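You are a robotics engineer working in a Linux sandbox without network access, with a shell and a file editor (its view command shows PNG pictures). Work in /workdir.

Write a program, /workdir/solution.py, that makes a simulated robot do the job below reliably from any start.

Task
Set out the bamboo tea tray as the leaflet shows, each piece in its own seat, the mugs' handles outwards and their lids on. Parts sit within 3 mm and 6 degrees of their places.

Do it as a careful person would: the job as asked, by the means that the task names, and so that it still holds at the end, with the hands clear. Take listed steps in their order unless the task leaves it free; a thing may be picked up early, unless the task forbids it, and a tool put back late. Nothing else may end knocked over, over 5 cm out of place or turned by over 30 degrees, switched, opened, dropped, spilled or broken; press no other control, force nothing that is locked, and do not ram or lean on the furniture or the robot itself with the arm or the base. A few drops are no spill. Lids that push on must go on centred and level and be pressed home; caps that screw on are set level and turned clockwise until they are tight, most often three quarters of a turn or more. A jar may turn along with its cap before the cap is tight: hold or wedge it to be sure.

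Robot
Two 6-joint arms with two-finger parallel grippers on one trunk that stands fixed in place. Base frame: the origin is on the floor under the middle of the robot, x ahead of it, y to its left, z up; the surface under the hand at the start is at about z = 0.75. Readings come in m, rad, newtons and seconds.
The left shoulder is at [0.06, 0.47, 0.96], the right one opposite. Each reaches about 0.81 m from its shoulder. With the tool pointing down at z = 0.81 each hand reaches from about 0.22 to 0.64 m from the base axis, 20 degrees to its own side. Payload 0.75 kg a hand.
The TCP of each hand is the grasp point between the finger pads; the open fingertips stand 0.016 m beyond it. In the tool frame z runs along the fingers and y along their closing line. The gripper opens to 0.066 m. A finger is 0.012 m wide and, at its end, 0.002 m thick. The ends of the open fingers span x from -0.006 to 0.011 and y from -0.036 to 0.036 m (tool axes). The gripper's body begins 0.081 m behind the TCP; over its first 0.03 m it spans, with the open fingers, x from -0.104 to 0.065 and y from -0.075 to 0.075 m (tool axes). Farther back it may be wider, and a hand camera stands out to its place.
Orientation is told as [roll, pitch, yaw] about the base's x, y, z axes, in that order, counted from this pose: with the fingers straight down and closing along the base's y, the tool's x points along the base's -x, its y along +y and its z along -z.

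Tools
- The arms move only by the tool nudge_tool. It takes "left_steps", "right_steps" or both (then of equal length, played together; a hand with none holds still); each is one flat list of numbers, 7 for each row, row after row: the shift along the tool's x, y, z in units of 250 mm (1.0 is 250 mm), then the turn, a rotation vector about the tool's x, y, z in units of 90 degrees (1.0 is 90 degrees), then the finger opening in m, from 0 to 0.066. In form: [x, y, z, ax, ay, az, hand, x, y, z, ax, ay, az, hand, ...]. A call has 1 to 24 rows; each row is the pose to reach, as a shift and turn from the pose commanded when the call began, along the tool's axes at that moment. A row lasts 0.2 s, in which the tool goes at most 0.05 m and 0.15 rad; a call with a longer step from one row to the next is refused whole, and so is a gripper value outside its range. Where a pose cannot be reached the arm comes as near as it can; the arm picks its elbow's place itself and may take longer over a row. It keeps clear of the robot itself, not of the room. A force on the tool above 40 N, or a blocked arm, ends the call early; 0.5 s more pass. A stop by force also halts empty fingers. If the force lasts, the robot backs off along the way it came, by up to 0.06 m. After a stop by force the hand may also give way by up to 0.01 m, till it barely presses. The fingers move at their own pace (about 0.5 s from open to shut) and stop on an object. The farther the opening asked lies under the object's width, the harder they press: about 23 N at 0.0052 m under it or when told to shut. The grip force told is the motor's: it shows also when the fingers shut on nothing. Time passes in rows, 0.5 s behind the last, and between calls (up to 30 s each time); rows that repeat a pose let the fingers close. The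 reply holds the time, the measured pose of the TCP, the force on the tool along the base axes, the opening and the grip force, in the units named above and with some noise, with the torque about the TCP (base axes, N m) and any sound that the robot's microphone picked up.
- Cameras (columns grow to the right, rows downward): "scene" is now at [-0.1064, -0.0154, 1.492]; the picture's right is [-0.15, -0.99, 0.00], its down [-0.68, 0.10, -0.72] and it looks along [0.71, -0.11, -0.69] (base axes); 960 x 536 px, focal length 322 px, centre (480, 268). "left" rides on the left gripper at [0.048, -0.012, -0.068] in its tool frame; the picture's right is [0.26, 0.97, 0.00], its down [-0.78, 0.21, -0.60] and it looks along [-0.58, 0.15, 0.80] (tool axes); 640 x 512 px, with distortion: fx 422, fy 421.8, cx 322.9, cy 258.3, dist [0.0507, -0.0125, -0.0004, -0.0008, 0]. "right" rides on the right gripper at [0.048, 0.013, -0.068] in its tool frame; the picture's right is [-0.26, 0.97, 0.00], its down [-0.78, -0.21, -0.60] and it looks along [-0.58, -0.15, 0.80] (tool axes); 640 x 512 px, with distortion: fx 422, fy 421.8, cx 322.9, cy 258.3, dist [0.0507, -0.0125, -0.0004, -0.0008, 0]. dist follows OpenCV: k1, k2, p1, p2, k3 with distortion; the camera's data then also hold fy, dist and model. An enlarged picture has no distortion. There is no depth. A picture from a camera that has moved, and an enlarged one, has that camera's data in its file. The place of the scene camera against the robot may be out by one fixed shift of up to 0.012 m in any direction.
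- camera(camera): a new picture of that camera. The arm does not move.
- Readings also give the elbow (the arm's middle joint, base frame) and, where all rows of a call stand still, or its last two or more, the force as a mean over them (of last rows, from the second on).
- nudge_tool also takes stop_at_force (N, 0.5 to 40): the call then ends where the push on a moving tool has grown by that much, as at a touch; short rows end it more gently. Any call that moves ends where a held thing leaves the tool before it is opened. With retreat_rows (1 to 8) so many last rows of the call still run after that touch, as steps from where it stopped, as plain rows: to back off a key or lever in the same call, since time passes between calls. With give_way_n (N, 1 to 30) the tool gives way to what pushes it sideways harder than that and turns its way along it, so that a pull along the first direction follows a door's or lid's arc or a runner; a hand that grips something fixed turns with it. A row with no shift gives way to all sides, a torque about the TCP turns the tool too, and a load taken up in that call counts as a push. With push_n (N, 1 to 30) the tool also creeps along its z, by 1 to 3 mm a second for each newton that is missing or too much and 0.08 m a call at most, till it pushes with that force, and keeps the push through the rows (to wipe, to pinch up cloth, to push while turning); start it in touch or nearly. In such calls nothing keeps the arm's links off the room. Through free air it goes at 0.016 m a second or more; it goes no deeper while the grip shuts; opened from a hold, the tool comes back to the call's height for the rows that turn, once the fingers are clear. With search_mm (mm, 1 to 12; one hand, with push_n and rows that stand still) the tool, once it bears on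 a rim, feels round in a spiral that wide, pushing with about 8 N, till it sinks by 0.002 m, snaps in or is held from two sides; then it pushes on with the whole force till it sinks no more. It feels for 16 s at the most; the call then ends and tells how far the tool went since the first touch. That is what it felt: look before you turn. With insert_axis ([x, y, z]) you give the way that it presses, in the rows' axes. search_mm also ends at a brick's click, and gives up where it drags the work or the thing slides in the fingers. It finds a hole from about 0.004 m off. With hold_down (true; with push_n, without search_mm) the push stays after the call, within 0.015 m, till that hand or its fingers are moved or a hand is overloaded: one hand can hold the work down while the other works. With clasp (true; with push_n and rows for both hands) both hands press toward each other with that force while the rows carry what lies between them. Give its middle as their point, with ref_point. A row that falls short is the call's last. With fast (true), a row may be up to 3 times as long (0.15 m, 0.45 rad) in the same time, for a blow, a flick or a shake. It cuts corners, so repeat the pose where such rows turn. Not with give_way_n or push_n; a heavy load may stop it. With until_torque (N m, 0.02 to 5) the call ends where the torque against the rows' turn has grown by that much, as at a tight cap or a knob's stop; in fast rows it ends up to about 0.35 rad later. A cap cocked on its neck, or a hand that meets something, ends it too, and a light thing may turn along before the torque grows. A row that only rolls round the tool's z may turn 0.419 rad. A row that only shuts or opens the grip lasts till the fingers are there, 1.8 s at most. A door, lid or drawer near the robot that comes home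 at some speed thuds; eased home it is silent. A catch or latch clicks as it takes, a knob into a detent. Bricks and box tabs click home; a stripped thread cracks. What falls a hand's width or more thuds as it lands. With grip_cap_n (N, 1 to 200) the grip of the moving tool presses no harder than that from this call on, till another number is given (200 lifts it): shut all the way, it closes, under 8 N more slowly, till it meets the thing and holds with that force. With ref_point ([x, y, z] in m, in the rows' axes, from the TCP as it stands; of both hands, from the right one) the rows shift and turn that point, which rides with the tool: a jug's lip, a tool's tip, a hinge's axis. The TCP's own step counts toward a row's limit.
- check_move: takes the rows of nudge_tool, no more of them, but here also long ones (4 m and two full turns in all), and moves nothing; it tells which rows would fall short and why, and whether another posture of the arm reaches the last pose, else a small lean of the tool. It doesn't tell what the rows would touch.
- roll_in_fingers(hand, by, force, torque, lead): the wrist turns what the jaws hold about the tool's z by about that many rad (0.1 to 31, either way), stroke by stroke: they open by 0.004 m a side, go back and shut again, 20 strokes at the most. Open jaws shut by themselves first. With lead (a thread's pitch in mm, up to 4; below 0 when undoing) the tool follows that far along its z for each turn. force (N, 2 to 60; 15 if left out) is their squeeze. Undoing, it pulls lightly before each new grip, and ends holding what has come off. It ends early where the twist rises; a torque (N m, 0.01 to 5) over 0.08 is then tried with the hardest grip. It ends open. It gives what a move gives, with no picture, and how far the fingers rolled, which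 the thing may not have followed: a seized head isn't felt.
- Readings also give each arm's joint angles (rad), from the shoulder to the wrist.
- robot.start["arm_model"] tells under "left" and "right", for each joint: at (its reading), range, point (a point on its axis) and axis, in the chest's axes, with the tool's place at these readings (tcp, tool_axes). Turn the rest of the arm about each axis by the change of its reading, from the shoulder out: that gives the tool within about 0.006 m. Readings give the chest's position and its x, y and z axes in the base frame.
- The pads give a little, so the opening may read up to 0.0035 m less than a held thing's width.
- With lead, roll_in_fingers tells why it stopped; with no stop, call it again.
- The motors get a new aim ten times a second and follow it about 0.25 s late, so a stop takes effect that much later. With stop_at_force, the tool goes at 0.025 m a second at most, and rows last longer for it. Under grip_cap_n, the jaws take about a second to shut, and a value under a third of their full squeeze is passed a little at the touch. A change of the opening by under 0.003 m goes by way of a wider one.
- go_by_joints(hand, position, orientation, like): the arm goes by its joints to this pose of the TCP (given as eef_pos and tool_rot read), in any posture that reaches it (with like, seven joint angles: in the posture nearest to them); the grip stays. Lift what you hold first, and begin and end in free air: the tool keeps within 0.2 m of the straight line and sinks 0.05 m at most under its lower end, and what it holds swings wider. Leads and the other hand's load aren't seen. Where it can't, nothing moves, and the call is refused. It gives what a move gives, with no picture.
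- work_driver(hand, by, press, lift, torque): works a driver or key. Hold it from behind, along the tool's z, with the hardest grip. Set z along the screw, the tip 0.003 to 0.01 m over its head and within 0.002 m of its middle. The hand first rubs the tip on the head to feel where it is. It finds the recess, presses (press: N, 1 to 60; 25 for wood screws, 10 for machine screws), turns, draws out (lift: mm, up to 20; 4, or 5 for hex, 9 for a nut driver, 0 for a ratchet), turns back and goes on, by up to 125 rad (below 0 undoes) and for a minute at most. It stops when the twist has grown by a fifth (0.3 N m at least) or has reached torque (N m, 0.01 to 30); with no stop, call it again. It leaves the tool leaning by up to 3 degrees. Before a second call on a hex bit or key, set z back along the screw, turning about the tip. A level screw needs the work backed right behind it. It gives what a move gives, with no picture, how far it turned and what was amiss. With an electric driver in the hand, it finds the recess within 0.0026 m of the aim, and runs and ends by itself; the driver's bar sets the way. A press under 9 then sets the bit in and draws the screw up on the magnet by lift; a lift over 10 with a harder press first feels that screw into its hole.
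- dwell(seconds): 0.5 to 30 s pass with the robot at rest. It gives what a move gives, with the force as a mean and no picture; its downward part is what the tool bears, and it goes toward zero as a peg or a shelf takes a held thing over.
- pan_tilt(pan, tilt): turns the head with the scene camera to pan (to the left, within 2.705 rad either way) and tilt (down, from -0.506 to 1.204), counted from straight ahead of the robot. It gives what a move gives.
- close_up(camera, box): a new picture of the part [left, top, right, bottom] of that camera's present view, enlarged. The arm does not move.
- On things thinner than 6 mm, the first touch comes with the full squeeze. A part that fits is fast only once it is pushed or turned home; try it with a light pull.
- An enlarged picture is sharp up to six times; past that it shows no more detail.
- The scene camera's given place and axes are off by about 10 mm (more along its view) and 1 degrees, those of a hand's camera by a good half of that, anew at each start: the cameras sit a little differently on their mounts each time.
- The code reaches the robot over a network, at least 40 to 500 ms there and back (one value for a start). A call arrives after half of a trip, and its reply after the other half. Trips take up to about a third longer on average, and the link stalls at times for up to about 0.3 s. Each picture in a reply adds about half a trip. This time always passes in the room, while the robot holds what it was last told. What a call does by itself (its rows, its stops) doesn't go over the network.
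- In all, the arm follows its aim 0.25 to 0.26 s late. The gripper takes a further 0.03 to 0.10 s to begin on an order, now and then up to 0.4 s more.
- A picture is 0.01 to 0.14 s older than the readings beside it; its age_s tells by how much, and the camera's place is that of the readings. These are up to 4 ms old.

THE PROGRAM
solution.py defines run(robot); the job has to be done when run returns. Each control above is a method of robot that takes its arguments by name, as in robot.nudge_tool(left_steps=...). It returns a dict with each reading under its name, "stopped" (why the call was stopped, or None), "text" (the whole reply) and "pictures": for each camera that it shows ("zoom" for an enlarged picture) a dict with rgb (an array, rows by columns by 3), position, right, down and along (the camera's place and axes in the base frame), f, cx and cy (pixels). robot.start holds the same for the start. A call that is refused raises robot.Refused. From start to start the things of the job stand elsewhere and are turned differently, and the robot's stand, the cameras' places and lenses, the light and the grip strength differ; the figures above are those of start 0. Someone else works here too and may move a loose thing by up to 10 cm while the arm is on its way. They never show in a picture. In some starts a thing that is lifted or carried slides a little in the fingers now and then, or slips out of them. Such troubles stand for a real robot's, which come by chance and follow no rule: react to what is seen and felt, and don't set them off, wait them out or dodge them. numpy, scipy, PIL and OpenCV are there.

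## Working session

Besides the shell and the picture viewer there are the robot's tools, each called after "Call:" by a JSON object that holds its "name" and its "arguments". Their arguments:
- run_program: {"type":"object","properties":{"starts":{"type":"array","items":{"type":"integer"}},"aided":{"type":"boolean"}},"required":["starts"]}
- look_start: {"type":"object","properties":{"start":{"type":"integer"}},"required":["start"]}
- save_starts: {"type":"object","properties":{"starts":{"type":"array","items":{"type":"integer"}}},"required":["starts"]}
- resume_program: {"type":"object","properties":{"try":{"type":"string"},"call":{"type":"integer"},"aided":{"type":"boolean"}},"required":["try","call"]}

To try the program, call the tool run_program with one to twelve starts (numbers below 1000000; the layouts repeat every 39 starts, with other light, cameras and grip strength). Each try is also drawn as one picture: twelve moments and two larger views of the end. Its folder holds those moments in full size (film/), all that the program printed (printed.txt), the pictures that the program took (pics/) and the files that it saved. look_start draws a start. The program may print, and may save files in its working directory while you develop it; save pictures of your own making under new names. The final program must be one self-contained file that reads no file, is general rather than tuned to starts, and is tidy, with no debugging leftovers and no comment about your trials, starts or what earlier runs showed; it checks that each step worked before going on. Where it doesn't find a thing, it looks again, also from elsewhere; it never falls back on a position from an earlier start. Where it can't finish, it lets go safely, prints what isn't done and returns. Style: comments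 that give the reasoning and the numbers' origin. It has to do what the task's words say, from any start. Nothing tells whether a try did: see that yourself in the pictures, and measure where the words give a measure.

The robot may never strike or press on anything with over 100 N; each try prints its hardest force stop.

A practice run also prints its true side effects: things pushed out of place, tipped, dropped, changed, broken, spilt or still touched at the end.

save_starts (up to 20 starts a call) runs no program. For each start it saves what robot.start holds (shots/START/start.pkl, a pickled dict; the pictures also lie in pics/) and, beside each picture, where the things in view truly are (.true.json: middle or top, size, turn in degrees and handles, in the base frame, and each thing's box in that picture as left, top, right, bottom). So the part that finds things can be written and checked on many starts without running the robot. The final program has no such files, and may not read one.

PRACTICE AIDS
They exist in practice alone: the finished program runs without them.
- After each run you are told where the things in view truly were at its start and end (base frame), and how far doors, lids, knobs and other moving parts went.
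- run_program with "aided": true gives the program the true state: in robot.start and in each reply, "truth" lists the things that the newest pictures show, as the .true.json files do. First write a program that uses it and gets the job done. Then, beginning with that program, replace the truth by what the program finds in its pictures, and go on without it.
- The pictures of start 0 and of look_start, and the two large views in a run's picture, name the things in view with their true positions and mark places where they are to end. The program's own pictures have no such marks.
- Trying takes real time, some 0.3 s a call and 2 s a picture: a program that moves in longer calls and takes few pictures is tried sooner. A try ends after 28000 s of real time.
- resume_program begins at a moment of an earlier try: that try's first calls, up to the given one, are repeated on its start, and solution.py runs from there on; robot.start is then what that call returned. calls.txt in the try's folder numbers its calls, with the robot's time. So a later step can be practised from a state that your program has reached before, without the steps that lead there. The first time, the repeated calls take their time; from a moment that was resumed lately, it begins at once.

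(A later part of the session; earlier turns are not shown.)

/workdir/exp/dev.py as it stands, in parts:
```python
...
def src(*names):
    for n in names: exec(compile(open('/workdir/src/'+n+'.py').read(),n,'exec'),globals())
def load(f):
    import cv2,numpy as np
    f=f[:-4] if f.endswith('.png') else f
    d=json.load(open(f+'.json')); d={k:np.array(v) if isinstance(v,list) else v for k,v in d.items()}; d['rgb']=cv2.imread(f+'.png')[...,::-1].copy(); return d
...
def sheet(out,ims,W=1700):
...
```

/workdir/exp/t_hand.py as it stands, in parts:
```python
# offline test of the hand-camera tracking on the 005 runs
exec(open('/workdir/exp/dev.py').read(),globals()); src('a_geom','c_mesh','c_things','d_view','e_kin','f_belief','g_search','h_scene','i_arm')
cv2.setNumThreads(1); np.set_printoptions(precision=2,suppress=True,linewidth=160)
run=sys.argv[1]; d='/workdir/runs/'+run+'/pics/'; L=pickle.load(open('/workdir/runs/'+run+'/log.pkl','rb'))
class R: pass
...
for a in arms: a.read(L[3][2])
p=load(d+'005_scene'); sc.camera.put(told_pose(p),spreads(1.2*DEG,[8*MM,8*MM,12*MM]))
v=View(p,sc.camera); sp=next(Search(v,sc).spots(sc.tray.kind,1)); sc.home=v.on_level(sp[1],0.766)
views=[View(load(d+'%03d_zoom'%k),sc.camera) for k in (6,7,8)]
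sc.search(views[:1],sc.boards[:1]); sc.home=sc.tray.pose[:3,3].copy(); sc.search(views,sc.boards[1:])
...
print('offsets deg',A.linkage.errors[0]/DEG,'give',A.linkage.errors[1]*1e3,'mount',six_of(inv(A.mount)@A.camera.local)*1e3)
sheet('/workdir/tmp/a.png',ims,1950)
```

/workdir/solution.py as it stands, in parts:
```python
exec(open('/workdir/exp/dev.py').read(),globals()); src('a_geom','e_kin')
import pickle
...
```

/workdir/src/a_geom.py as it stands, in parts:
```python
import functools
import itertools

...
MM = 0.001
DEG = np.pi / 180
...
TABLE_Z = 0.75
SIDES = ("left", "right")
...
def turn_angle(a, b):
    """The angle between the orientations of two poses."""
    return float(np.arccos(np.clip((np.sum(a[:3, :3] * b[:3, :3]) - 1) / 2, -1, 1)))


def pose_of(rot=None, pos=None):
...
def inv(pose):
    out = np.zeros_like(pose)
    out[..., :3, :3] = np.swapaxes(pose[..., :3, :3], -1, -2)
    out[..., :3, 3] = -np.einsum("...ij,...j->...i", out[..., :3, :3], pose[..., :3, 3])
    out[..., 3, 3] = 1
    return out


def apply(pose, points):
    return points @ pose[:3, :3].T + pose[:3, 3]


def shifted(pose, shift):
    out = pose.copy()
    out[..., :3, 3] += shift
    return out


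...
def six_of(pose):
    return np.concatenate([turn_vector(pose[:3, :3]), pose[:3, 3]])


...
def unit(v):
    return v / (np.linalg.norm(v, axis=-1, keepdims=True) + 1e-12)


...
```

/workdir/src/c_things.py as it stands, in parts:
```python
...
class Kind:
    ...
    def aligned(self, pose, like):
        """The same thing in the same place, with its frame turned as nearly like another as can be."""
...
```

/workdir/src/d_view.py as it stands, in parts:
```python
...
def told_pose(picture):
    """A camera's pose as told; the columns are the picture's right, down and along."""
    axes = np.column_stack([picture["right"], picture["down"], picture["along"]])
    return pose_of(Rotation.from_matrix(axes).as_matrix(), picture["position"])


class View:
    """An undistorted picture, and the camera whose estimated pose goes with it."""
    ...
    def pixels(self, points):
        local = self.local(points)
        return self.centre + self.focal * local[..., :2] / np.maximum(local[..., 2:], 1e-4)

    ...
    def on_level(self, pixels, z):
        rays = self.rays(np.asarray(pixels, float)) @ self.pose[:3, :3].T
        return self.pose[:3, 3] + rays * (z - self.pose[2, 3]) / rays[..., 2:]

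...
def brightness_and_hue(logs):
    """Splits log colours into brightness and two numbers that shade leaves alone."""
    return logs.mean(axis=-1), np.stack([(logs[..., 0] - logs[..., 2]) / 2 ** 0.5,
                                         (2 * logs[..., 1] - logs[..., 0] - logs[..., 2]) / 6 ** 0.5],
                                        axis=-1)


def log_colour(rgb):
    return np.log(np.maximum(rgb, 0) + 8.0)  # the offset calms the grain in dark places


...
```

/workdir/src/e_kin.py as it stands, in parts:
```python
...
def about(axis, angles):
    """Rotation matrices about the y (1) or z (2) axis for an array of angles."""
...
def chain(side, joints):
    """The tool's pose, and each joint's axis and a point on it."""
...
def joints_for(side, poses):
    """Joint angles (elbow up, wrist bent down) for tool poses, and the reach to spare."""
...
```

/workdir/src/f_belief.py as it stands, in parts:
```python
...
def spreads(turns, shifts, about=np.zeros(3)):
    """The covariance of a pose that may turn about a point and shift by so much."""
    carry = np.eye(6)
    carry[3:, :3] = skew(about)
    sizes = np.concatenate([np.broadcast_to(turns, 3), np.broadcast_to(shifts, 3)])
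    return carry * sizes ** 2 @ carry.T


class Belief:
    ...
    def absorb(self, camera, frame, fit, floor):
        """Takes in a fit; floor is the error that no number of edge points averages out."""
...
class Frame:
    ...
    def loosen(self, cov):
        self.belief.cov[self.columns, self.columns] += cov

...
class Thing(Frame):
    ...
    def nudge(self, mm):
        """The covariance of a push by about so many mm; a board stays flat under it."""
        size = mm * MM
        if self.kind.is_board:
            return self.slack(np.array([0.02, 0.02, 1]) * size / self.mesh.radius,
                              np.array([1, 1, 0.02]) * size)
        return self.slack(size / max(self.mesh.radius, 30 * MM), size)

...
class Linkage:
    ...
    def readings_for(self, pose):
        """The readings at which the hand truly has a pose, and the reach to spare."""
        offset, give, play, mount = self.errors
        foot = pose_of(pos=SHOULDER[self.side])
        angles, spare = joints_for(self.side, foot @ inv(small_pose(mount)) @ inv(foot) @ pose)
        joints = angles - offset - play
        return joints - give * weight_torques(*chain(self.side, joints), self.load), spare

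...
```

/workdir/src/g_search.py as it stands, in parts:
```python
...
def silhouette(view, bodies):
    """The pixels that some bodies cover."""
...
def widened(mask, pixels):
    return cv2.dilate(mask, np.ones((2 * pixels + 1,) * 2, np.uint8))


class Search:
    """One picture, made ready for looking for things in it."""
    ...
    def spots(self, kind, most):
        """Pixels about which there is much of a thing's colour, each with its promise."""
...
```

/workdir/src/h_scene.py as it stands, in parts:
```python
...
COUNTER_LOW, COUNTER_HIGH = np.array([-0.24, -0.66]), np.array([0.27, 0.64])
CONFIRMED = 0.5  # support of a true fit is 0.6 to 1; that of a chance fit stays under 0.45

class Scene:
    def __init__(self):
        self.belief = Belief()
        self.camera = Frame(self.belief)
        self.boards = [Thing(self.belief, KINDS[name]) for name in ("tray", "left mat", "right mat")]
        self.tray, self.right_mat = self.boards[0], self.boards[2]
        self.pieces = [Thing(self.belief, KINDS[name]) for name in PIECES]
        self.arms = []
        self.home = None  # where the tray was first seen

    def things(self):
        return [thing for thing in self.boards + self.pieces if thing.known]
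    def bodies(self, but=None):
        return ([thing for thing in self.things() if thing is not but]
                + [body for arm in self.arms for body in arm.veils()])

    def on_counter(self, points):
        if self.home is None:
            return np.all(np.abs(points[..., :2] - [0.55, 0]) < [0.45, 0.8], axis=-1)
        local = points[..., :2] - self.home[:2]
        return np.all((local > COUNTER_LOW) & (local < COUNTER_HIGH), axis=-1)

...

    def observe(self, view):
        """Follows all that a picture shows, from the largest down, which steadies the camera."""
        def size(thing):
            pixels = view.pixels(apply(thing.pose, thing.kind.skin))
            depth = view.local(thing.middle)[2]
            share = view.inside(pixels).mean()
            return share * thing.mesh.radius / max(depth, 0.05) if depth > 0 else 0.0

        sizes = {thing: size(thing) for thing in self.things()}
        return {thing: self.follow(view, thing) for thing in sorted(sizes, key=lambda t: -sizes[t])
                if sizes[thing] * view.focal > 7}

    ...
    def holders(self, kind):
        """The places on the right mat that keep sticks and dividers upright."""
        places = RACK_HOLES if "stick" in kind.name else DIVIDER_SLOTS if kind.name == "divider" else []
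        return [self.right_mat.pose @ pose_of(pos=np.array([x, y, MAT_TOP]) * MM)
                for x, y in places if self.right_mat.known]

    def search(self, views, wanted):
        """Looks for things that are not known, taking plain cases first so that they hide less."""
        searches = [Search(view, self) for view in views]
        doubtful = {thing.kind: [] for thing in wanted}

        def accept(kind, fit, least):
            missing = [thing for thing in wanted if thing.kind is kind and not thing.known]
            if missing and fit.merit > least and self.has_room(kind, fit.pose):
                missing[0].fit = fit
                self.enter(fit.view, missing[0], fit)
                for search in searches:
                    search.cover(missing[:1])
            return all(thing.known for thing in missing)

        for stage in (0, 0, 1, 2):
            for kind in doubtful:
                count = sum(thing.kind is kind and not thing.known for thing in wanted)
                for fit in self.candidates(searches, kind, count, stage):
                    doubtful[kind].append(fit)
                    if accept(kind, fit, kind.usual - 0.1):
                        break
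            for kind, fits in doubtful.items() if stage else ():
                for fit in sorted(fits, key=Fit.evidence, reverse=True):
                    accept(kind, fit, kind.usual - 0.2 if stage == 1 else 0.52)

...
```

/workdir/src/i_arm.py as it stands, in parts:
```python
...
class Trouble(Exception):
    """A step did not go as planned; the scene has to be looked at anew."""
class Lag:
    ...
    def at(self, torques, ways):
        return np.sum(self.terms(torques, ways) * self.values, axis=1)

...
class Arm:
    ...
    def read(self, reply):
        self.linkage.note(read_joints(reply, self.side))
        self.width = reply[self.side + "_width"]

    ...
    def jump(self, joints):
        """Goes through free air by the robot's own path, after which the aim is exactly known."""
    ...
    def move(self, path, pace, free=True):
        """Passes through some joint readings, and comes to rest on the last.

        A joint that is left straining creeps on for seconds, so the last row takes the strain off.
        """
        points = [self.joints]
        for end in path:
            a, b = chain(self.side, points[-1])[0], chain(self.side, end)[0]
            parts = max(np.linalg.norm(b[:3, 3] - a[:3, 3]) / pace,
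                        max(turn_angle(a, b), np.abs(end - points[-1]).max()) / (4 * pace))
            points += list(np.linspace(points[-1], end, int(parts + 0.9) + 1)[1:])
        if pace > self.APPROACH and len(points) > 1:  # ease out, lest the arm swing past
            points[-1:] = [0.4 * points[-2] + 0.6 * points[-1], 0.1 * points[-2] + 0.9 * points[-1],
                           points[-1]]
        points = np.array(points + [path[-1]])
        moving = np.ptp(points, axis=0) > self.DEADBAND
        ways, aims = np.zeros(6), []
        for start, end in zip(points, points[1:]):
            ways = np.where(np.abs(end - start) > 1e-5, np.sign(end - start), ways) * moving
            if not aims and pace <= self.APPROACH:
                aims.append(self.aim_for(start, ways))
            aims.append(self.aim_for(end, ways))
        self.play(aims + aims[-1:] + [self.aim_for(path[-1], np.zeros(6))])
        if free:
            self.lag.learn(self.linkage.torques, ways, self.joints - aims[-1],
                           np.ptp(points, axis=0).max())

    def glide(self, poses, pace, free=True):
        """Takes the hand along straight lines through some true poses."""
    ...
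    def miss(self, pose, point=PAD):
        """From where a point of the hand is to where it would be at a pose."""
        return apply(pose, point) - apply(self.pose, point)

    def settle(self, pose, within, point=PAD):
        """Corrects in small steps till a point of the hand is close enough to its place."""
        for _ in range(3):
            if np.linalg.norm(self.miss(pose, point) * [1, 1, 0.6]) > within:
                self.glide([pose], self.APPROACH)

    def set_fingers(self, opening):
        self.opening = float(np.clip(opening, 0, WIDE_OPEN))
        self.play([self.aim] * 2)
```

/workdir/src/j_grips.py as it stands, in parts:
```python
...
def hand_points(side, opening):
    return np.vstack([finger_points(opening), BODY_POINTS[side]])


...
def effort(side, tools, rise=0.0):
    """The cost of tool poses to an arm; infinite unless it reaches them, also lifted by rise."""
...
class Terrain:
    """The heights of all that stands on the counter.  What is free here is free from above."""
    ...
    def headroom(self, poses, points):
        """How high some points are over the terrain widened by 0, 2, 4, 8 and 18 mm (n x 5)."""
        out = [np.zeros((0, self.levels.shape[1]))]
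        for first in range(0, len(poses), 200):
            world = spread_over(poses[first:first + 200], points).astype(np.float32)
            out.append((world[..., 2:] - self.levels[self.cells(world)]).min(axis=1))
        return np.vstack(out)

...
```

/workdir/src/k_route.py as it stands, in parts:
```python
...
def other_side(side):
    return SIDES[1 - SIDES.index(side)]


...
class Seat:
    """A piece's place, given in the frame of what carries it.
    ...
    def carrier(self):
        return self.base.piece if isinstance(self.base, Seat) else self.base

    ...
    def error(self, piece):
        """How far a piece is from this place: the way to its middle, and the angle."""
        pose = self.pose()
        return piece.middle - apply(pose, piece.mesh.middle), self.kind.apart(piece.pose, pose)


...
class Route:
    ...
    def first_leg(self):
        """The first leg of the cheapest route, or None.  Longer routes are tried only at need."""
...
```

```bash
cd /workdir; python3 - <<'EOF'
p='/workdir/src/i_arm.py'; s=open(p).read()
s=s.replace("""            points += list(np.linspace(points[-1], end, int(parts + 0.9) + 1)[1:])
        if pace > self.APPROACH and len(points) > 1:  # ease out, lest the arm swing past
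            points[-1:] = [0.4 * points[-2] + 0.6 * points[-1], 0.1 * points[-2] + 0.9 * points[-1],
                           points[-1]]
""","""            marks = np.linspace(0, 1, int(parts + 0.9) + 1)[1:]
            if pace > self.APPROACH and len(marks):  # ease out, lest the arm cut the corner
                marks = np.append(marks[:-1], 1 - np.array([0.35, 0.08, 0]) / len(marks))
            points += [points[-1] + mark * (end - points[-1]) for mark in marks]
""")
open(p,'w').write(s)
p='/workdir/src/h_scene.py'; s=open(p).read()
s=s.replace("""        self.home = None  # where the tray was first seen
""","""        self.home = None  # where the tray was first seen
        self.clutter = self.open_ground = None  # by the terrain's cells; see chart
""")
s=s.replace("""    def search(self, views, wanted):""","""    def is_held_fast(self, piece):
        return piece.parent is not None or any(np.linalg.norm(place[:3, 3] - piece.pose[:3, 3]) < 5 * MM
                                               for place in self.holders(piece.kind))

    def chart(self, view):
        \"\"\"Charts from a wide picture how high other things may stand, and where the counter is bare.

        Nothing can stand higher on a spot than the picture shows something foreign above it.
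        \"\"\"
        known = widened(silhouette(view, self.bodies()), 3) > 0
        around = (widened(silhouette(view, [self.tray]), 45) > 0) & ~known
        light, hue = brightness_and_hue(log_colour(cv2.GaussianBlur(view.soft, (0, 0), 0.7)))
        light, hue = light - np.median(light[around]), hue - np.median(hue[around], axis=0)
        rough = np.hypot(*(cv2.Sobel(light, cv2.CV_32F, k, 1 - k) / 8 for k in (0, 1)))
        foreign = ((np.abs(light + 0.1) > 0.5) | (np.linalg.norm(hue, axis=2) > 0.13)
                   | (rough > 0.045)) & ~known
        foreign = cv2.morphologyEx(foreign.astype(np.uint8), cv2.MORPH_CLOSE, np.ones((7, 7)))
        # Bare counter runs on to the tray; a patch of its colour inside an outline does not.
        labels = cv2.connectedComponents(1 - foreign, connectivity=4)[1]
        foreign = labels != np.bincount(labels[around & (foreign == 0)]).argmax()
        shown = np.where(known, 0, np.where(foreign, 1, -1)).astype(np.float32)
        step = 3
        grid = np.moveaxis(np.indices(np.array(Terrain.SHAPE) // step), 0, -1) * step + 1
        grid = Terrain.CORNER + Terrain.CELL * grid
        rises = np.arange(0, 0.3, 6 * MM)
        columns = np.array([cv2.remap(shown, view.pixels(np.dstack(
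            [grid, np.full(grid.shape[:2], TABLE_Z + rise)])).astype(np.float32), None, cv2.INTER_NEAREST)
            for rise in rises])
        standing = np.cumsum(columns < 0, axis=0) < 2
        heights = TABLE_Z + np.max(rises[:, None, None] * (standing & (columns > 0)), axis=0)
        heights[grid[..., 0] < self.home[0] + COUNTER_LOW[0] + 0.03] = TABLE_Z
        heights[grid[..., 0] < BASE_PLATE[0]] = BASE_PLATE[1]
        bare = cv2.erode(((columns[0] <= 0) & self.on_counter(grid)).astype(np.uint8), np.ones((5, 5)))
        self.clutter, self.open_ground = (np.kron(cells, np.ones((step, step), cells.dtype))
                                          for cells in (heights.astype(np.float32), bare > 0))
        for thing in self.things():  # where a known thing stands, nothing else does
            corners = (apply(thing.pose, thing.mesh.points)[:, :2] - Terrain.CORNER) / Terrain.CELL
            outline = cv2.convexHull(np.round(corners[:, ::-1]).astype(np.int32))
            cv2.fillConvexPoly(self.clutter, outline, TABLE_Z)
            cv2.polylines(self.clutter, [outline], True, TABLE_Z, 13)

    def search(self, views, wanted):""")
s=s.replace("""CONFIRMED = 0.5 ""","""BASE_PLATE = (0.2, 0.84)  # the front and the top of the plate that carries the arms
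CONFIRMED = 0.5 """)
open(p,'w').write(s)
EOF
cat > src/l_job.py <<'EOF'


# --------------------------------------------------------------------------
# The job.
# --------------------------------------------------------------------------

def leaflet(tray):
    """The seats, step by step.  Within a step those come first that others would bar."""
    organiser = Seat("organiser", tray, (*ORGANISER_POCKET, 6), 10, 0.6)
    sticks = [Seat("coffee stick" if x > 70 else "sugar stick", tray, (x, y, 17), 23, 0.8, (0, 8))
              for x, y in STICK_HOLES]
    dividers = [Seat("divider", organiser, (0, y, 4), 36, 0.3, (0, 8, 16)) for y in DIVIDER_GROOVES]
    milk = [Seat("milk", tray, (x, y, 4), 12, 0.9) for x, y in MILK_POCKETS]
    cartons = [Seat(colour + " carton", organiser, (0, y, 4), 48, 0.7, (0, 8, 15, 22))
               for colour, y in (("red", 50), ("yellow", 0), ("green", -50))]
    spoons = [Seat("spoon", tray, (-50, y, 11), 8, 0.9) for y in SPOON_GROOVES]
    mugs = [Seat("mug", tray, (x, y, 4), 12, 0.9) for x, y in MUG_POCKETS[::-1]]
    infusers = [Seat("infuser", mug, (0, 0, 33), 52, 1.5) for mug in mugs]
    lids = [Seat("lid", infuser, (0, 0, 59), 5, 0.6) for infuser in infusers]
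    return [[organiser] + sticks, dividers + milk, cartons, spoons + mugs, infusers, lids]


# Out of the scene camera's sight of the counter, and clear of the wall beside it.
PARKED = {side: pose_of(FINGERS_DOWN, [0.24, 1.04 * SHOULDER[side][1], 1.13]) for side in SIDES}
# Focal lengths in pixels of enlarged scene pictures; the last is the sharpest there is.
WHOLE, TILE, FINE = 700, 1200, 1900


class Eyes:
    """Takes pictures and keeps the scene up to date."""

    def __init__(self, robot, scene):
        self.robot, self.scene, self.wide = robot, scene, None

    def open(self):
        """Points the head at the counter, where it then stays, and finds the tray and the mats."""
        scene = self.scene
        for pan, tilt in ((0, 0.85), (0.25, 0.75), (-0.25, 0.75)):
            self.robot.pan_tilt(pan=pan, tilt=tilt)
            picture = self.robot.camera(camera="scene")["pictures"]["scene"]
            scene.camera.put(told_pose(picture), spreads(1.2 * DEG, [8 * MM, 8 * MM, 12 * MM]))
            self.wide, scene.home = View(picture, scene.camera), None
            for _, pixel in list(Search(self.wide, scene).spots(scene.tray.kind, 2)):
                scene.home = self.wide.on_level(pixel, TABLE_Z + TRAY_TOP * MM)
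                scene.search([self.zoom(scene.home, TILE)], [scene.tray])
                if scene.tray.known:
                    scene.home = scene.tray.pose[:3, 3].copy()
                    return
        raise Trouble("the tray was not found")

    def zoom(self, point, focal):
        half = self.wide.size / 2 * self.wide.focal / focal
        middle = np.clip(self.wide.pixels(point) + 0.5, half, self.wide.size - half)
        box = [round(float(edge)) for edge in (*middle - half, *middle + half)]
        return View(self.robot.close_up(camera="scene", box=box)["pictures"]["zoom"], self.scene.camera)

    def survey(self):
        """Checks all things against three pictures of the counter and looks for the missing."""
        scene = self.scene
        views = [self.zoom(scene.home + [-0.02, y, 0.03], TILE) for y in (0, 0.38, -0.38)]
        for things in (scene.boards, scene.pieces):
            for view in views:
                scene.observe(view)
            for thing in things:
                thing.known &= thing.misses == 0 or thing is scene.tray
            missing = [thing for thing in things if not thing.known]
            if missing:
                scene.search(views, missing)
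        self.wide = View(self.robot.camera(camera="scene")["pictures"]["scene"], scene.camera)
        scene.chart(self.wide)

    def glance(self):
        """A quick check of the whole counter; anything amiss calls for a survey."""
        self.scene.observe(self.zoom(self.scene.home + [-0.02, 0, 0.03], WHOLE))
        if any(thing.misses for thing in self.scene.things()):
            self.survey()

    def check(self, arm, piece, closely=True):
        """Looks at a piece from the hand and from the head; tells whether it is as thought."""
        views = [arm.view()]
        verdicts = [self.scene.observe(views[0]).get(piece)]
        if closely or not verdicts[0]:
            views.append(self.zoom(piece.pose[:3, 3] + 10 * MM * Z, FINE))
            verdicts.append(self.scene.observe(views[1]).get(piece))
        return any(verdicts)


class Job:
    HOVER = 22 * MM  # over a piece or a rim, before a look has refined the estimate

    def __init__(self, robot):
        self.robot, self.scene = robot, Scene()
        self.scene.arms = [Arm(robot, self.scene.belief, side) for side in SIDES]
        self.arms = dict(zip(SIDES, self.scene.arms))
        self.eyes = Eyes(robot, self.scene)
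        self.steps = leaflet(self.scene.tray)
        self.seats = [seat for step in self.steps for seat in step]
        self.rng = np.random.default_rng(0)

    # ---- getting about

    @staticmethod
    def raised(side, pose, height):
        """A pose lifted to a height, and drawn in where the arm would not reach it there."""
        pose = shifted(pose, max(height - pose[2, 3], 0) * Z)
        wrist = pose[:3, 3] - WRIST_TO_TCP * pose[:3, 2] - SHOULDER[side]
        over = np.linalg.norm(wrist[:2]) - np.sqrt((ARM_SPAN - 3 * MM) ** 2 - wrist[2] ** 2)
        return shifted(pose, -max(over, 0) * unit(wrist * [1, 1, 0]))

    def travel(self, arm, pose):
        """Goes up, across and down, as low as is safe, so that what slips does not fall far."""
        terrain = Terrain(self.scene, [arm.held])
        points = hand_points(arm.side, round(max(arm.opening, arm.width), 2))
        if arm.held:
            points = np.vstack([points, apply(inv(arm.pose) @ arm.held.pose, arm.held.kind.skin)])
        tried = []
        for height in np.arange(0.8, 1.08, 0.02):
            ends = np.array([self.raised(arm.side, end, height) for end in (arm.pose, pose)])
            start, end = joints_for(arm.side, ends)[0]
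            tools = np.array([chain(arm.side, joints)[0] for joints in
                              np.linspace(start, end, int(np.abs(end - start).max() / 0.04) + 2)])
            tried.append((terrain.headroom(tools, points)[:, 4].min(), ends))
            if tried[-1][0] > 15 * MM:
                break
        ends = max(tried, key=lambda entry: entry[0])[1]
        arm.move([arm.linkage.readings_for(stop)[0] for stop in (*ends, pose)], Arm.TRAVEL)
        if arm.held:
            arm.held.loosen(arm.held.nudge(0.4))

    def park(self, arm):
        if np.linalg.norm(arm.miss(PARKED[arm.side])) > 0.06:
            self.travel(arm, PARKED[arm.side])
            self.resync(arm)

    def resync(self, arm):
        """Rows count from an aim that is never told; a move by joints makes it known again."""
        joints = joints_for(arm.side, PARKED[arm.side])[0]
        for lift in (0, 0.03, -0.03):
            try:
                return arm.jump(joints - [0, lift, 0, 0, 0, 0])
            except self.robot.Refused:
                continue

    def vantage(self, arm, point):
        """Takes the open hand to where its camera has a point before it, and returns the view."""
        count = 600
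        rots = (about(2, self.rng.uniform(-np.pi, np.pi, count)) @ about(1, self.rng.uniform(0, 0.7, count))
                @ FINGERS_DOWN @ about(2, self.rng.uniform(-np.pi, np.pi, count)))
        tools = np.tile(np.eye(4), (count, 1, 1))
        tools[:, :3, :3] = rots
        # The camera sees best what lies beyond and between the fingertips.
        tools[:, :3, 3] = point - rots @ apply(arm.mount, np.array([0, -0.03, 0.24]))
        cost = effort(arm.side, tools) + self.rng.uniform(0, 0.7, count)
        for index in np.argsort(cost)[:min(np.isfinite(cost).sum(), 40)]:
            room = Terrain(self.scene).headroom(tools[index, None], hand_points(arm.side, WIDE_OPEN))
            if room[0, 4] > 30 * MM:
                self.park(self.arms[other_side(arm.side)])
                arm.opening = WIDE_OPEN
                self.travel(arm, tools[index])
                return arm.view()
        return None

    def calibrate(self, arm):
        """Learns how a hand and its camera truly lie, from the fingers and the tray in its view."""
        toward = np.sign(SHOULDER[arm.side][1])
        for x, y in ((-0.03, 0.06), (-0.05, 0.0), (0.02, 0.1), (0.0, 0.3), (-0.1, 0.33)):
            view = self.vantage(arm, self.scene.home + [x, toward * y, 0.02])
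            if view:
                self.scene.follow_fingers(view, arm)
                self.scene.observe(view)
                missing = [piece for piece in self.scene.pieces if not piece.known]
                if missing and y > 0.2:
                    self.scene.search([view], missing)

    # ---- handling a piece

    @staticmethod
    def way_out(piece, pose, tool, width):
        """The direction in which open fingers leave a piece: out of a hollow, else upward."""
        if width < 7 * MM and piece.name in ("mug", "organiser"):
            return pose[:3, 2]
        return unit(Z - tool[2, 1] * tool[:3, 1])

    def above(self, piece, pose, tool, width):
        """Two tool poses on the way to a grip: clear of the piece's top, and just short of it."""
        near = shifted(tool, 16 * MM * self.way_out(piece, pose, tool, width))
        top = apply(pose, piece.kind.skin)[:, 2].max()
        return shifted(near, max(top + self.HOVER - apply(near, PAD)[2], 8 * MM) * Z), near

    def gripped_now(self, piece, leg):
        """The pose in which a leg's grip will hold a piece, by the latest estimate."""
        now = piece.kind.aligned(piece.pose, leg.origin)
        if np.linalg.norm(now[:3, 3] - leg.origin[:3, 3]) > 8 * MM or turn_angle(now, leg.origin) > 0.2:
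            raise Trouble(f"the {piece.name} lies otherwise than thought")
        return now @ inv(leg.origin) @ leg.gripped

    def close_on(self, arm, piece, leg):
        """Shuts the fingers and checks by their width that they hold the piece."""
        pose = self.gripped_now(piece, leg)
        arm.set_fingers(0)
        if not max(leg.width - 6 * MM, 0.2 * MM) < arm.width < leg.width + 3 * MM:
            piece.misses += 1
            raise Trouble(f"the {arm.side} hand missed the {piece.name}")
        arm.held, arm.held_width, arm.linkage.load = piece, arm.width, piece.kind.mass
        piece.put(pose, piece.slack(3 * DEG, 1.5 * MM), arm.linkage)

    def let_go(self, arm, opening):
        arm.held, arm.linkage.load = None, 0.0
        arm.set_fingers(opening)

    def pick(self, arm, piece, leg):
        arm.opening = leg.opening
        self.travel(arm, self.above(piece, leg.gripped, leg.gripped @ leg.grip, leg.width)[0])
        if not self.eyes.check(arm, piece, closely=False):
            raise Trouble(f"the {piece.name} is not where it was")
        pose = self.gripped_now(piece, leg)
        hover, near = self.above(piece, pose, pose @ leg.grip, leg.width)
        arm.glide([hover, near], Arm.APPROACH)
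        self.scene.observe(arm.view())
        tool = self.gripped_now(piece, leg) @ leg.grip
        arm.glide([shifted(tool, 0.7 * (near[:3, 3] - tool[:3, 3])), tool], 1.5 * Arm.CREEP, free=False)
        arm.settle(tool, 1.2 * MM)
        fast = self.scene.is_held_fast(piece)
        self.close_on(arm, piece, leg)
        arm.glide([shifted(arm.pose, (36 if fast else 20) * MM * Z)], 2 * Arm.CREEP, free=False)

    def grip_of(self, arm, leg):
        """The tool's pose in the held piece's frame, by the latest estimate."""
        return inv(arm.held.kind.aligned(arm.held.pose, arm.pose @ inv(leg.grip))) @ arm.pose

    def check_held(self, arm):
        if not self.eyes.check(arm, arm.held):
            raise Trouble(f"the {arm.held.name} is not in the {arm.side} hand as thought")

    def pass_over(self, giver, taker, piece, leg):
        take = leg.taker
        self.travel(giver, leg.target @ leg.grip)
        self.check_held(giver)
        giver.glide([leg.target @ self.grip_of(giver, leg)], Arm.APPROACH)
        taker.opening = take.opening
        for back in (0.1, 0.035, 0.015, 0):
            tool = self.gripped_now(piece, take) @ take.grip @ pose_of(pos=-back * Z)
            if back == 0.1:
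                self.travel(taker, tool)
                continue
            taker.glide([tool], Arm.APPROACH if back else Arm.CREEP * 2)
            giver.view()
            if back:
                self.eyes.check(taker, piece, closely=back > 0.02)
        taker.settle(tool, 1 * MM)
        self.close_on(taker, piece, take)
        self.let_go(giver, leg.opening + 4 * MM)
        giver.glide([giver.pose @ pose_of(pos=-0.06 * Z)], Arm.APPROACH)
        self.park(giver)

    def put_down(self, arm, piece, leg, route):
        """Lowers a piece into its seat or onto a spot, and draws the open hand clear."""
        seat = route.seat
        depth, slack = (seat.depth, seat.slack) if leg.seated else (0.0, 3 * MM)

        def target():
            return seat.kind.aligned(seat.pose(), leg.target) if leg.seated else leg.target

        def tool_at(height):
            return shifted(target(), height * Z) @ self.grip_of(arm, leg)

        self.travel(arm, tool_at(depth + self.HOVER))
        self.check_held(arm)
        entered = max(depth - 7 * MM, leg.drop)
        for attempt in range(8):
            arm.glide([tool_at(depth + 10 * MM), tool_at(depth + 3.5 * MM)], 1.5 * Arm.CREEP)
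            if leg.seated:
                self.check_held(arm)
                foot = apply(inv(arm.pose), piece.pose[:3, 3])
                arm.settle(tool_at(depth + 2.5 * MM), slack, foot)
            arm.glide([tool_at(entered)], Arm.CREEP, free=False)
            if not leg.seated:
                break
            piece.loosen(piece.nudge(0.7))
            seat.carrier().loosen(seat.carrier().nudge(0.3))
            self.check_held(arm)
            if piece.pose[2, 3] - target()[2, 3] < (entered + depth) / 2:
                break
        else:
            raise Trouble(f"the {piece.name} does not go into its seat")
        if entered > leg.drop:
            arm.glide([tool_at(leg.drop)], 1.5 * Arm.CREEP, free=False)
        pose = shifted(piece.pose, (target()[2, 3] - piece.pose[2, 3]) * Z)
        self.let_go(arm, leg.opening)
        piece.put(pose, piece.slack(2 * DEG, 1.2 * MM), seat.carrier() if leg.seated else None)
        arm.glide(self.above(piece, pose, arm.pose, leg.width)[::-1], Arm.APPROACH, free=False)
        self.eyes.check(arm, piece)

    def carry(self, route, leg):
        arm, other, piece = self.arms[leg.side], self.arms[other_side(leg.side)], route.piece
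        self.park(other)
        self.pick(arm, piece, leg)
        if leg.taker:
            self.pass_over(arm, other, piece, leg)
            arm, leg = other, leg.taker
        self.put_down(arm, piece, leg, route)

    def recover(self):
        """After trouble: lets go low over what is below, backs off and looks at everything."""
        for arm in self.scene.arms:
            piece = arm.held
            if piece and arm.width > 0.2 * MM:
                terrain = Terrain(self.scene, [piece])
                fall = min(terrain.headroom(piece.pose[None], piece.kind.skin)[0, 0],
                           terrain.headroom(arm.pose[None], hand_points(arm.side, 0.02))[0, 1])
                with contextlib.suppress(Trouble):
                    arm.glide([shifted(arm.pose, -max(fall, 0) * Z)], 2 * Arm.CREEP, free=False)
            if piece:
                piece.put(piece.pose, piece.nudge(3))
            with contextlib.suppress(Trouble):
                if np.linalg.norm(arm.miss(PARKED[arm.side])) > 0.06:
                    self.let_go(arm, max(arm.opening, arm.width + 2 * FINGER_GAP))
                    arm.glide([self.raised(arm.side, arm.pose, arm.pose[2, 3] + 0.05)], Arm.APPROACH, False)
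                    self.park(arm)
        self.eyes.survey()

    # ---- the whole

    def review(self):
        """Notes which seats are filled.  The limits leave a margin for the estimate's error."""
        for seat in self.seats:
            seat.piece = None
            if seat.carrier() is not None:
                for piece in self.scene.pieces:
                    if piece.known and piece.kind is seat.kind:
                        way, angle = seat.error(piece)
                        if np.linalg.norm(way * [1, 1, 0.7]) < 2.6 * MM and angle < 5 * DEG:
                            seat.piece = piece

    def next_route(self, seats):
        """The cheapest route of a loose piece to the first of some seats that has one."""
        seated = [seat.piece for seat in self.seats]
        for seat in seats:
            routes = [Route(self.scene, piece, seat, self.rng) for piece in self.scene.pieces
                      if piece.known and piece.kind is seat.kind and piece not in seated]
            legs = [(route, leg) for route in routes for leg in [route.first_leg()] if leg]
            if legs:
                return min(legs, key=lambda pair: pair[1].cost)
        return None

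    def begin(self):
        for arm in self.scene.arms:
            self.resync(arm)
        self.eyes.open()
        self.eyes.survey()
        for arm in self.scene.arms:
            self.calibrate(arm)

    def work(self):
        tries = collections.Counter()
        while True:
            self.review()
            wanted = [[seat for seat in step if not seat.piece and seat.carrier() and tries[seat] < 5]
                      for step in self.steps]
            seats = next(filter(None, wanted), None)
            if not seats:
                return
            found = self.next_route(seats)
            tries.update([found[0].seat] if found else seats)
            try:
                if not found:
                    raise Trouble("no route")
                self.carry(*found)
            except Trouble:
                self.recover()


def run(robot):
    job = Job(robot)
    job.begin()
    job.work()
    for arm in job.scene.arms:
        job.park(arm)
    for seat in job.seats:
        if not seat.piece:
            print(f"Not done: a {seat.kind.name} is not in its seat.")
EOF
python3 - <<'EOF'
p='/workdir/src/h_scene.py'; s=open(p).read()
s=s.replace("""    def observe(self, view):""","""    def follow_fingers(self, view, arm):
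        \"\"\"The empty fingers in a hand's picture tell how its camera sits.\"\"\"
        fingers = arm.fingers()
        doubt = self.belief.doubt(view.camera, arm.linkage) + spreads(0.003, 0.3 * MM)
        fit = Fit(view, fingers.mesh, fingers.pose, doubt, self.things())
        if fit.support > 0.4:
            self.belief.absorb(view.camera, arm.linkage, fit, spreads(0.004, 0.3 * MM))
        return fit

    def observe(self, view):""")
open(p,'w').write(s)
p='/workdir/src/a_geom.py'; s=open(p).read()
s=s.replace("import functools\n","import collections\nimport contextlib\nimport functools\n")
open(p,'w').write(s)
EOF
cat > build.sh <<'EOF'
#!/bin/sh
# build.sh dev|final : joins src/*.py into solution.py (dev adds the logging hooks)
cd /workdir
if [ "$1" = final ]; then cat src/*.py > solution.py; else
  (echo "import os; os.environ.update(OMP_NUM_THREADS='1',OPENBLAS_NUM_THREADS='1')"; cat src/*.py exp/hooks.py) > solution.py; fi
python3 -c "compile(open('/workdir/solution.py').read(),'s','exec')" && wc -l solution.py
EOF
chmod +x build.sh
cat > exp/hooks.py <<'EOF'


# ===== development hooks (not part of the final program) =====
import pickle as _pk, time as _t, traceback as _tb, json as _js, glob as _gl
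cv2.setNumThreads(1)
np.set_printoptions(precision=1, suppress=True, linewidth=200)
_S = dict(log=None, t=0.0, truth=None, job=None, pic=0, calls=0)
_TN = {'bamboo':'tray','infuser mug':'mug','tea infuser':'infuser','lid':'lid','spoon':'spoon','organiser':'organiser','divider':'divider','milk':'milk','breakfast':'red carton','masala':'yellow carton','mint':'green carton','sugar':'sugar stick','coffee':'coffee stick'}
def L(*a):
    if _S['log']: print('%6.1f c%d' % (_S['t'], _S['calls']), *a, file=_S['log'], flush=True)
class _Robot:
    def __init__(s, r): s.r = r; s.start = r.start; s.Refused = r.Refused
    def __getattr__(s, n):
        f = getattr(s.r, n)
        def g(**k):
            _S['calls'] += 1
            try: rep = f(**k)
            except s.Refused as e: L('REFUSED', n, str(e)[:200]); raise
            _S['t'] = rep.get('time', _S['t']); _S['truth'] = rep.get('truth', _S['truth']); _S['rep'] = rep
            if rep.get('stopped'): L('STOPPED', rep['stopped'])
            if n == 'nudge_tool':
                extra = [l for l in rep['text'].split('\n') if not l.startswith(('left', 'right', 'time', 'chest', 'head'))]
                if extra: L('TEXT', ' | '.join(extra)[:300])
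            return rep
        return g
def _wrap(cls, name, before=None, after=None):
    f = getattr(cls, name)
    def g(self, *a, **k):
        if before: before(self, *a, **k)
        t0 = _t.process_time()
        try: r = f(self, *a, **k)
        except Trouble as e:
            if not getattr(e, 'seen', 0): L('TROUBLE in', name, e); e.seen = 1
            raise
        _S['dt'] = _t.process_time() - t0
        if after: after(self, r, *a, **k)
        return r
    setattr(cls, name, g)
def _short(t): return ''.join(w[:3] for w in t.name.split())
def _state(sc): return dict(things=[(t.name, t.known, t.pose.copy()) for t in sc.boards + sc.pieces], home=sc.home)
def _after_observe(sc, res, view):
    _S['pic'] += 1
    if not hasattr(view, 'tag'): return
    L('  see', view.tag, ' '.join('%s:%.2f%s' % (_short(t), t.fit.support, '' if x else '!') for t, x in res.items() if x is not None))
    with open('looks.pkl', 'ab') as f:
        _pk.dump(dict(_state(sc), tag=view.tag, cam=view.pose.copy(), arms=[(a.side, a.pose.copy(), a.width, a.linkage.places.copy()) for a in sc.arms]), f)
def _tag(self, v, *a, **k): v.tag = '%d_%s' % (_S['calls'], getattr(self, 'side', 'zoom'))
def _tilt(T): return np.degrees(np.arccos(np.clip(-T[2, 2], -1, 1)))
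def _legtext(l):
    return '%s cost %.1f w%.0f pad%s lean %.0f>%.0f %s' % (l.side, l.cost, l.width * 1e3, apply(l.grip, PAD) * 1e3, _tilt(l.gripped @ l.grip), _tilt(l.target @ l.grip),
        ('HAND ' + _legtext(l.taker)) if l.taker else 'seat drop %.0f' % (l.drop * 1e3) if l.seated else 'relay %s' % (l.target[:3, 3] * 1e3))
def _after_check(self, r, arm, piece, *a, **k):
    o = ''
    c = _S.get('carry')
    if c and c[0].piece is piece:
        leg = c[1].taker if c[1].taker and c[1].taker.side == arm.side else c[1]
        if arm.held: o += ' inhand %s' % (six_of(inv(leg.grip) @ _S['job'].grip_of(arm, leg)) * [57.3, 57.3, 57.3, 1e3, 1e3, 1e3])
        if leg.seated and (arm.held or piece.parent is not None):
            P = c[0].seat.pose(); o += ' toseat %s' % (six_of(inv(P) @ piece.kind.aligned(piece.pose, P)) * [57.3, 57.3, 57.3, 1e3, 1e3, 1e3])
    L(' check', piece.name, r, o, _truth(piece))
def _truth(piece):
    if not _S['truth']: return ''
    c = [t for t in _S['truth'] if any(k in t['name'] and v == piece.name for k, v in _TN.items())]
    if not c: return ''
    t = min(c, key=lambda t: np.linalg.norm(np.array(t['centre']) - piece.middle))
    return 'est-true %s tilt %.0f/%s' % ((piece.middle - t['centre']) * 1e3, np.degrees(np.arccos(piece.pose[2, 2])), t['tilt'])
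def _after_move(arm, r, path, pace, free=True):
    T = arm.linkage.at(path[-1])[0]
    L('   move %s pace %.1f miss %s dq %s F %s w %.1f' % (arm.side[0], pace * 1e3, arm.miss(T) * 1e3, (path[-1] - arm.joints) * 1e3, np.array(_S['rep'][arm.side + '_wrist_force']), arm.width * 1e3))
def _after_survey(self, r):
    sc = self.scene
    L('SURVEY missing', [t.name for t in sc.boards + sc.pieces if not t.known], 'cpu %.0f' % _S['dt'])
    if not _S.get('surveyed'): _pk.dump(dict(_state(sc), clutter=sc.clutter[::3, ::3], ground=sc.open_ground[::3, ::3], cam=sc.camera.pose), open('survey.pkl', 'wb'))
    _S['surveyed'] = 1
def _before_carry(self, route, leg):
    _S['carry'] = route, leg
    L('CARRY', route.piece.name, route.piece.middle * 1e3, 'seat', route.seat.place * 1e3, _legtext(leg))
_wrap(Scene, 'observe', after=_after_observe)
_wrap(Scene, 'follow_fingers', after=lambda s, f, v, a: L('  fingers %.2f' % f.support, f.offset * 1e3))
_wrap(Scene, 'enter', after=lambda s, r, v, t, f, *a: L('  found', t.name, '%.2f' % f.merit, t.middle * 1e3, _truth(t)))
_wrap(Arm, 'view', after=_tag); _wrap(Eyes, 'zoom', after=_tag)
_wrap(Arm, 'move', after=_after_move)
_wrap(Arm, 'set_fingers', after=lambda a, r, o: L('   fingers %s asked %.1f read %.1f' % (a.side[0], o * 1e3, a.width * 1e3)))
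_wrap(Eyes, 'check', after=_after_check); _wrap(Eyes, 'survey', after=_after_survey)
_wrap(Job, 'carry', before=_before_carry)
_wrap(Job, 'next_route', after=lambda s, r, seats: L('plan cpu %.1f' % _S['dt'], 'NO ROUTE %s' % [x.kind.name for x in seats] if not r else ''))
_wrap(Job, 'recover', before=lambda s: L('RECOVER'))
_wrap(Job, '__init__', after=lambda s, *a: _S.update(job=s))
for _n in ('pick', 'pass_over', 'put_down'): _wrap(Job, _n, before=lambda s, *a, n=_n: L(' ' + n))
_run = run
def run(robot):
    _S['log'] = open('log.txt', 'w')
    try:
        exec(open('/workdir/exp/mode.py').read(), globals())
        mode(_Robot(robot))
    except Exception:
        L(_tb.format_exc()); print(_tb.format_exc()[-700:])
    L('END cpu %.0f' % _t.process_time())
EOF
cat > exp/mode.py <<'EOF'
def mode(robot):
    job = Job(robot); job.begin()
    _pk.dump(dict(_state(job.scene)), open('calibrated.pkl','wb'))
    for a in job.scene.arms: L(a.side,'offsets',a.linkage.errors[0]/DEG,'give',a.linkage.errors[1]*1e3,'mount',six_of(inv(a.mount)@a.camera.local)*1e3)
EOF
./build.sh dev
cat > exp/t_chart.py <<'EOF'
exec(open('/workdir/exp/dev.py').read(),globals()); src('a_geom','c_mesh','c_things','d_view','e_kin','f_belief','g_search','h_scene','i_arm','j_grips','k_route','l_job')
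cv2.setNumThreads(1); ims=[]
for run in sys.argv[1:]:
    d='/workdir/runs/'+run+'/pics/'
    sc=Scene(); p=load(d+'005_scene'); sc.camera.put(told_pose(p),spreads(1.2*DEG,[8*MM,8*MM,12*MM]))
    v=View(p,sc.camera); sp=next(Search(v,sc).spots(sc.tray.kind,1)); sc.home=v.on_level(sp[1],0.766)
    views=[View(load(d+'%03d_zoom'%k),sc.camera) for k in (6,7,8)]
    sc.search(views[:1],sc.boards[:1]); sc.home=sc.tray.pose[:3,3].copy(); sc.search(views,sc.boards[1:])
    for w in views: sc.observe(w)
    sc.search(views,sc.pieces); t=time.time(); sc.chart(v); T=Terrain(sc); print(time.time()-t)
    h=cv2.applyColorMap(np.clip((T.heights-0.75)/0.2*255,0,255).astype(np.uint8),cv2.COLORMAP_JET); h[sc.open_ground&(T.heights<0.751)]=(90,90,90)
    ims.append(h[::-1,::-1][:450].copy())
    rng=np.random.default_rng(0); steps=leaflet(sc.tray)
    for seat in steps[0][:2]+steps[3]:
        for pc in sc.pieces:
            if pc.known and pc.kind is seat.kind:
                t=time.time(); l=Route(sc,pc,seat,rng).first_leg(); print(pc.name,seat.place,l and (l.side,round(l.cost,1),l.seated,bool(l.taker)),'%.1fs'%(time.time()-t))
sheet('/workdir/tmp/a.png',ims,1900)
EOF
export OMP_NUM_THREADS=1 OPENBLAS_NUM_THREADS=1; python3 exp/t_chart.py 007_start{0,14}
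```

```text
2649 solution.py
0.2533891201019287
organiser [ 0.075 -0.003  0.006] ('right', np.float64(5.3), np.True_, False) 0.3s
coffee stick [0.095 0.108 0.017] ('right', np.float64(3.2), np.False_, False) 2.9s
coffee stick [0.095 0.108 0.017] ('right', np.float64(3.2), np.False_, False) 3.4s
spoon [-0.05   0.024  0.011] None 1.0s
spoon [-0.05   0.024  0.011] None 0.7s
spoon [-0.05  -0.024  0.011] None 0.9s
spoon [-0.05  -0.024  0.011] None 0.7s
mug [-0.062 -0.096  0.004] ('left', np.float64(3.3), np.False_, False) 1.3s
mug [-0.062 -0.096  0.004] ('left', np.float64(5.8), np.False_, False) 0.5s
mug [-0.062  0.096  0.004] ('left', np.float64(0.2), np.True_, False) 0.1s
mug [-0.062  0.096  0.004] ('left', np.float64(3.0), np.True_, False) 0.1s
0.2938077449798584
organiser [ 0.075 -0.003  0.006] ('right', np.float64(0.5), np.True_, False) 0.1s
coffee stick [0.095 0.108 0.017] ('right', np.float64(0.9), np.True_, False) 0.2s
coffee stick [0.095 0.108 0.017] ('right', np.float64(0.9), np.True_, False) 0.2s
spoon [-0.05   0.024  0.011] ('left', np.float64(3.1), np.False_, False) 0.3s
spoon [-0.05   0.024  0.011] ('left', np.float64(2.9), np.False_, False) 0.4s
spoon [-0.05  -0.024  0.011] ('left', np.float64(2.9), np.False_, False) 0.4s
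spoon [-0.05  -0.024  0.011] ('left', np.float64(2.9), np.False_, False) 0.4s
mug [-0.062 -0.096  0.004] ('left', np.float64(2.5), np.False_, False) 0.7s
mug [-0.062 -0.096  0.004] None 2.3s
mug [-0.062  0.096  0.004] ('left', np.float64(0.4), np.True_, False) 0.1s
mug [-0.062  0.096  0.004] None 3.3s
```

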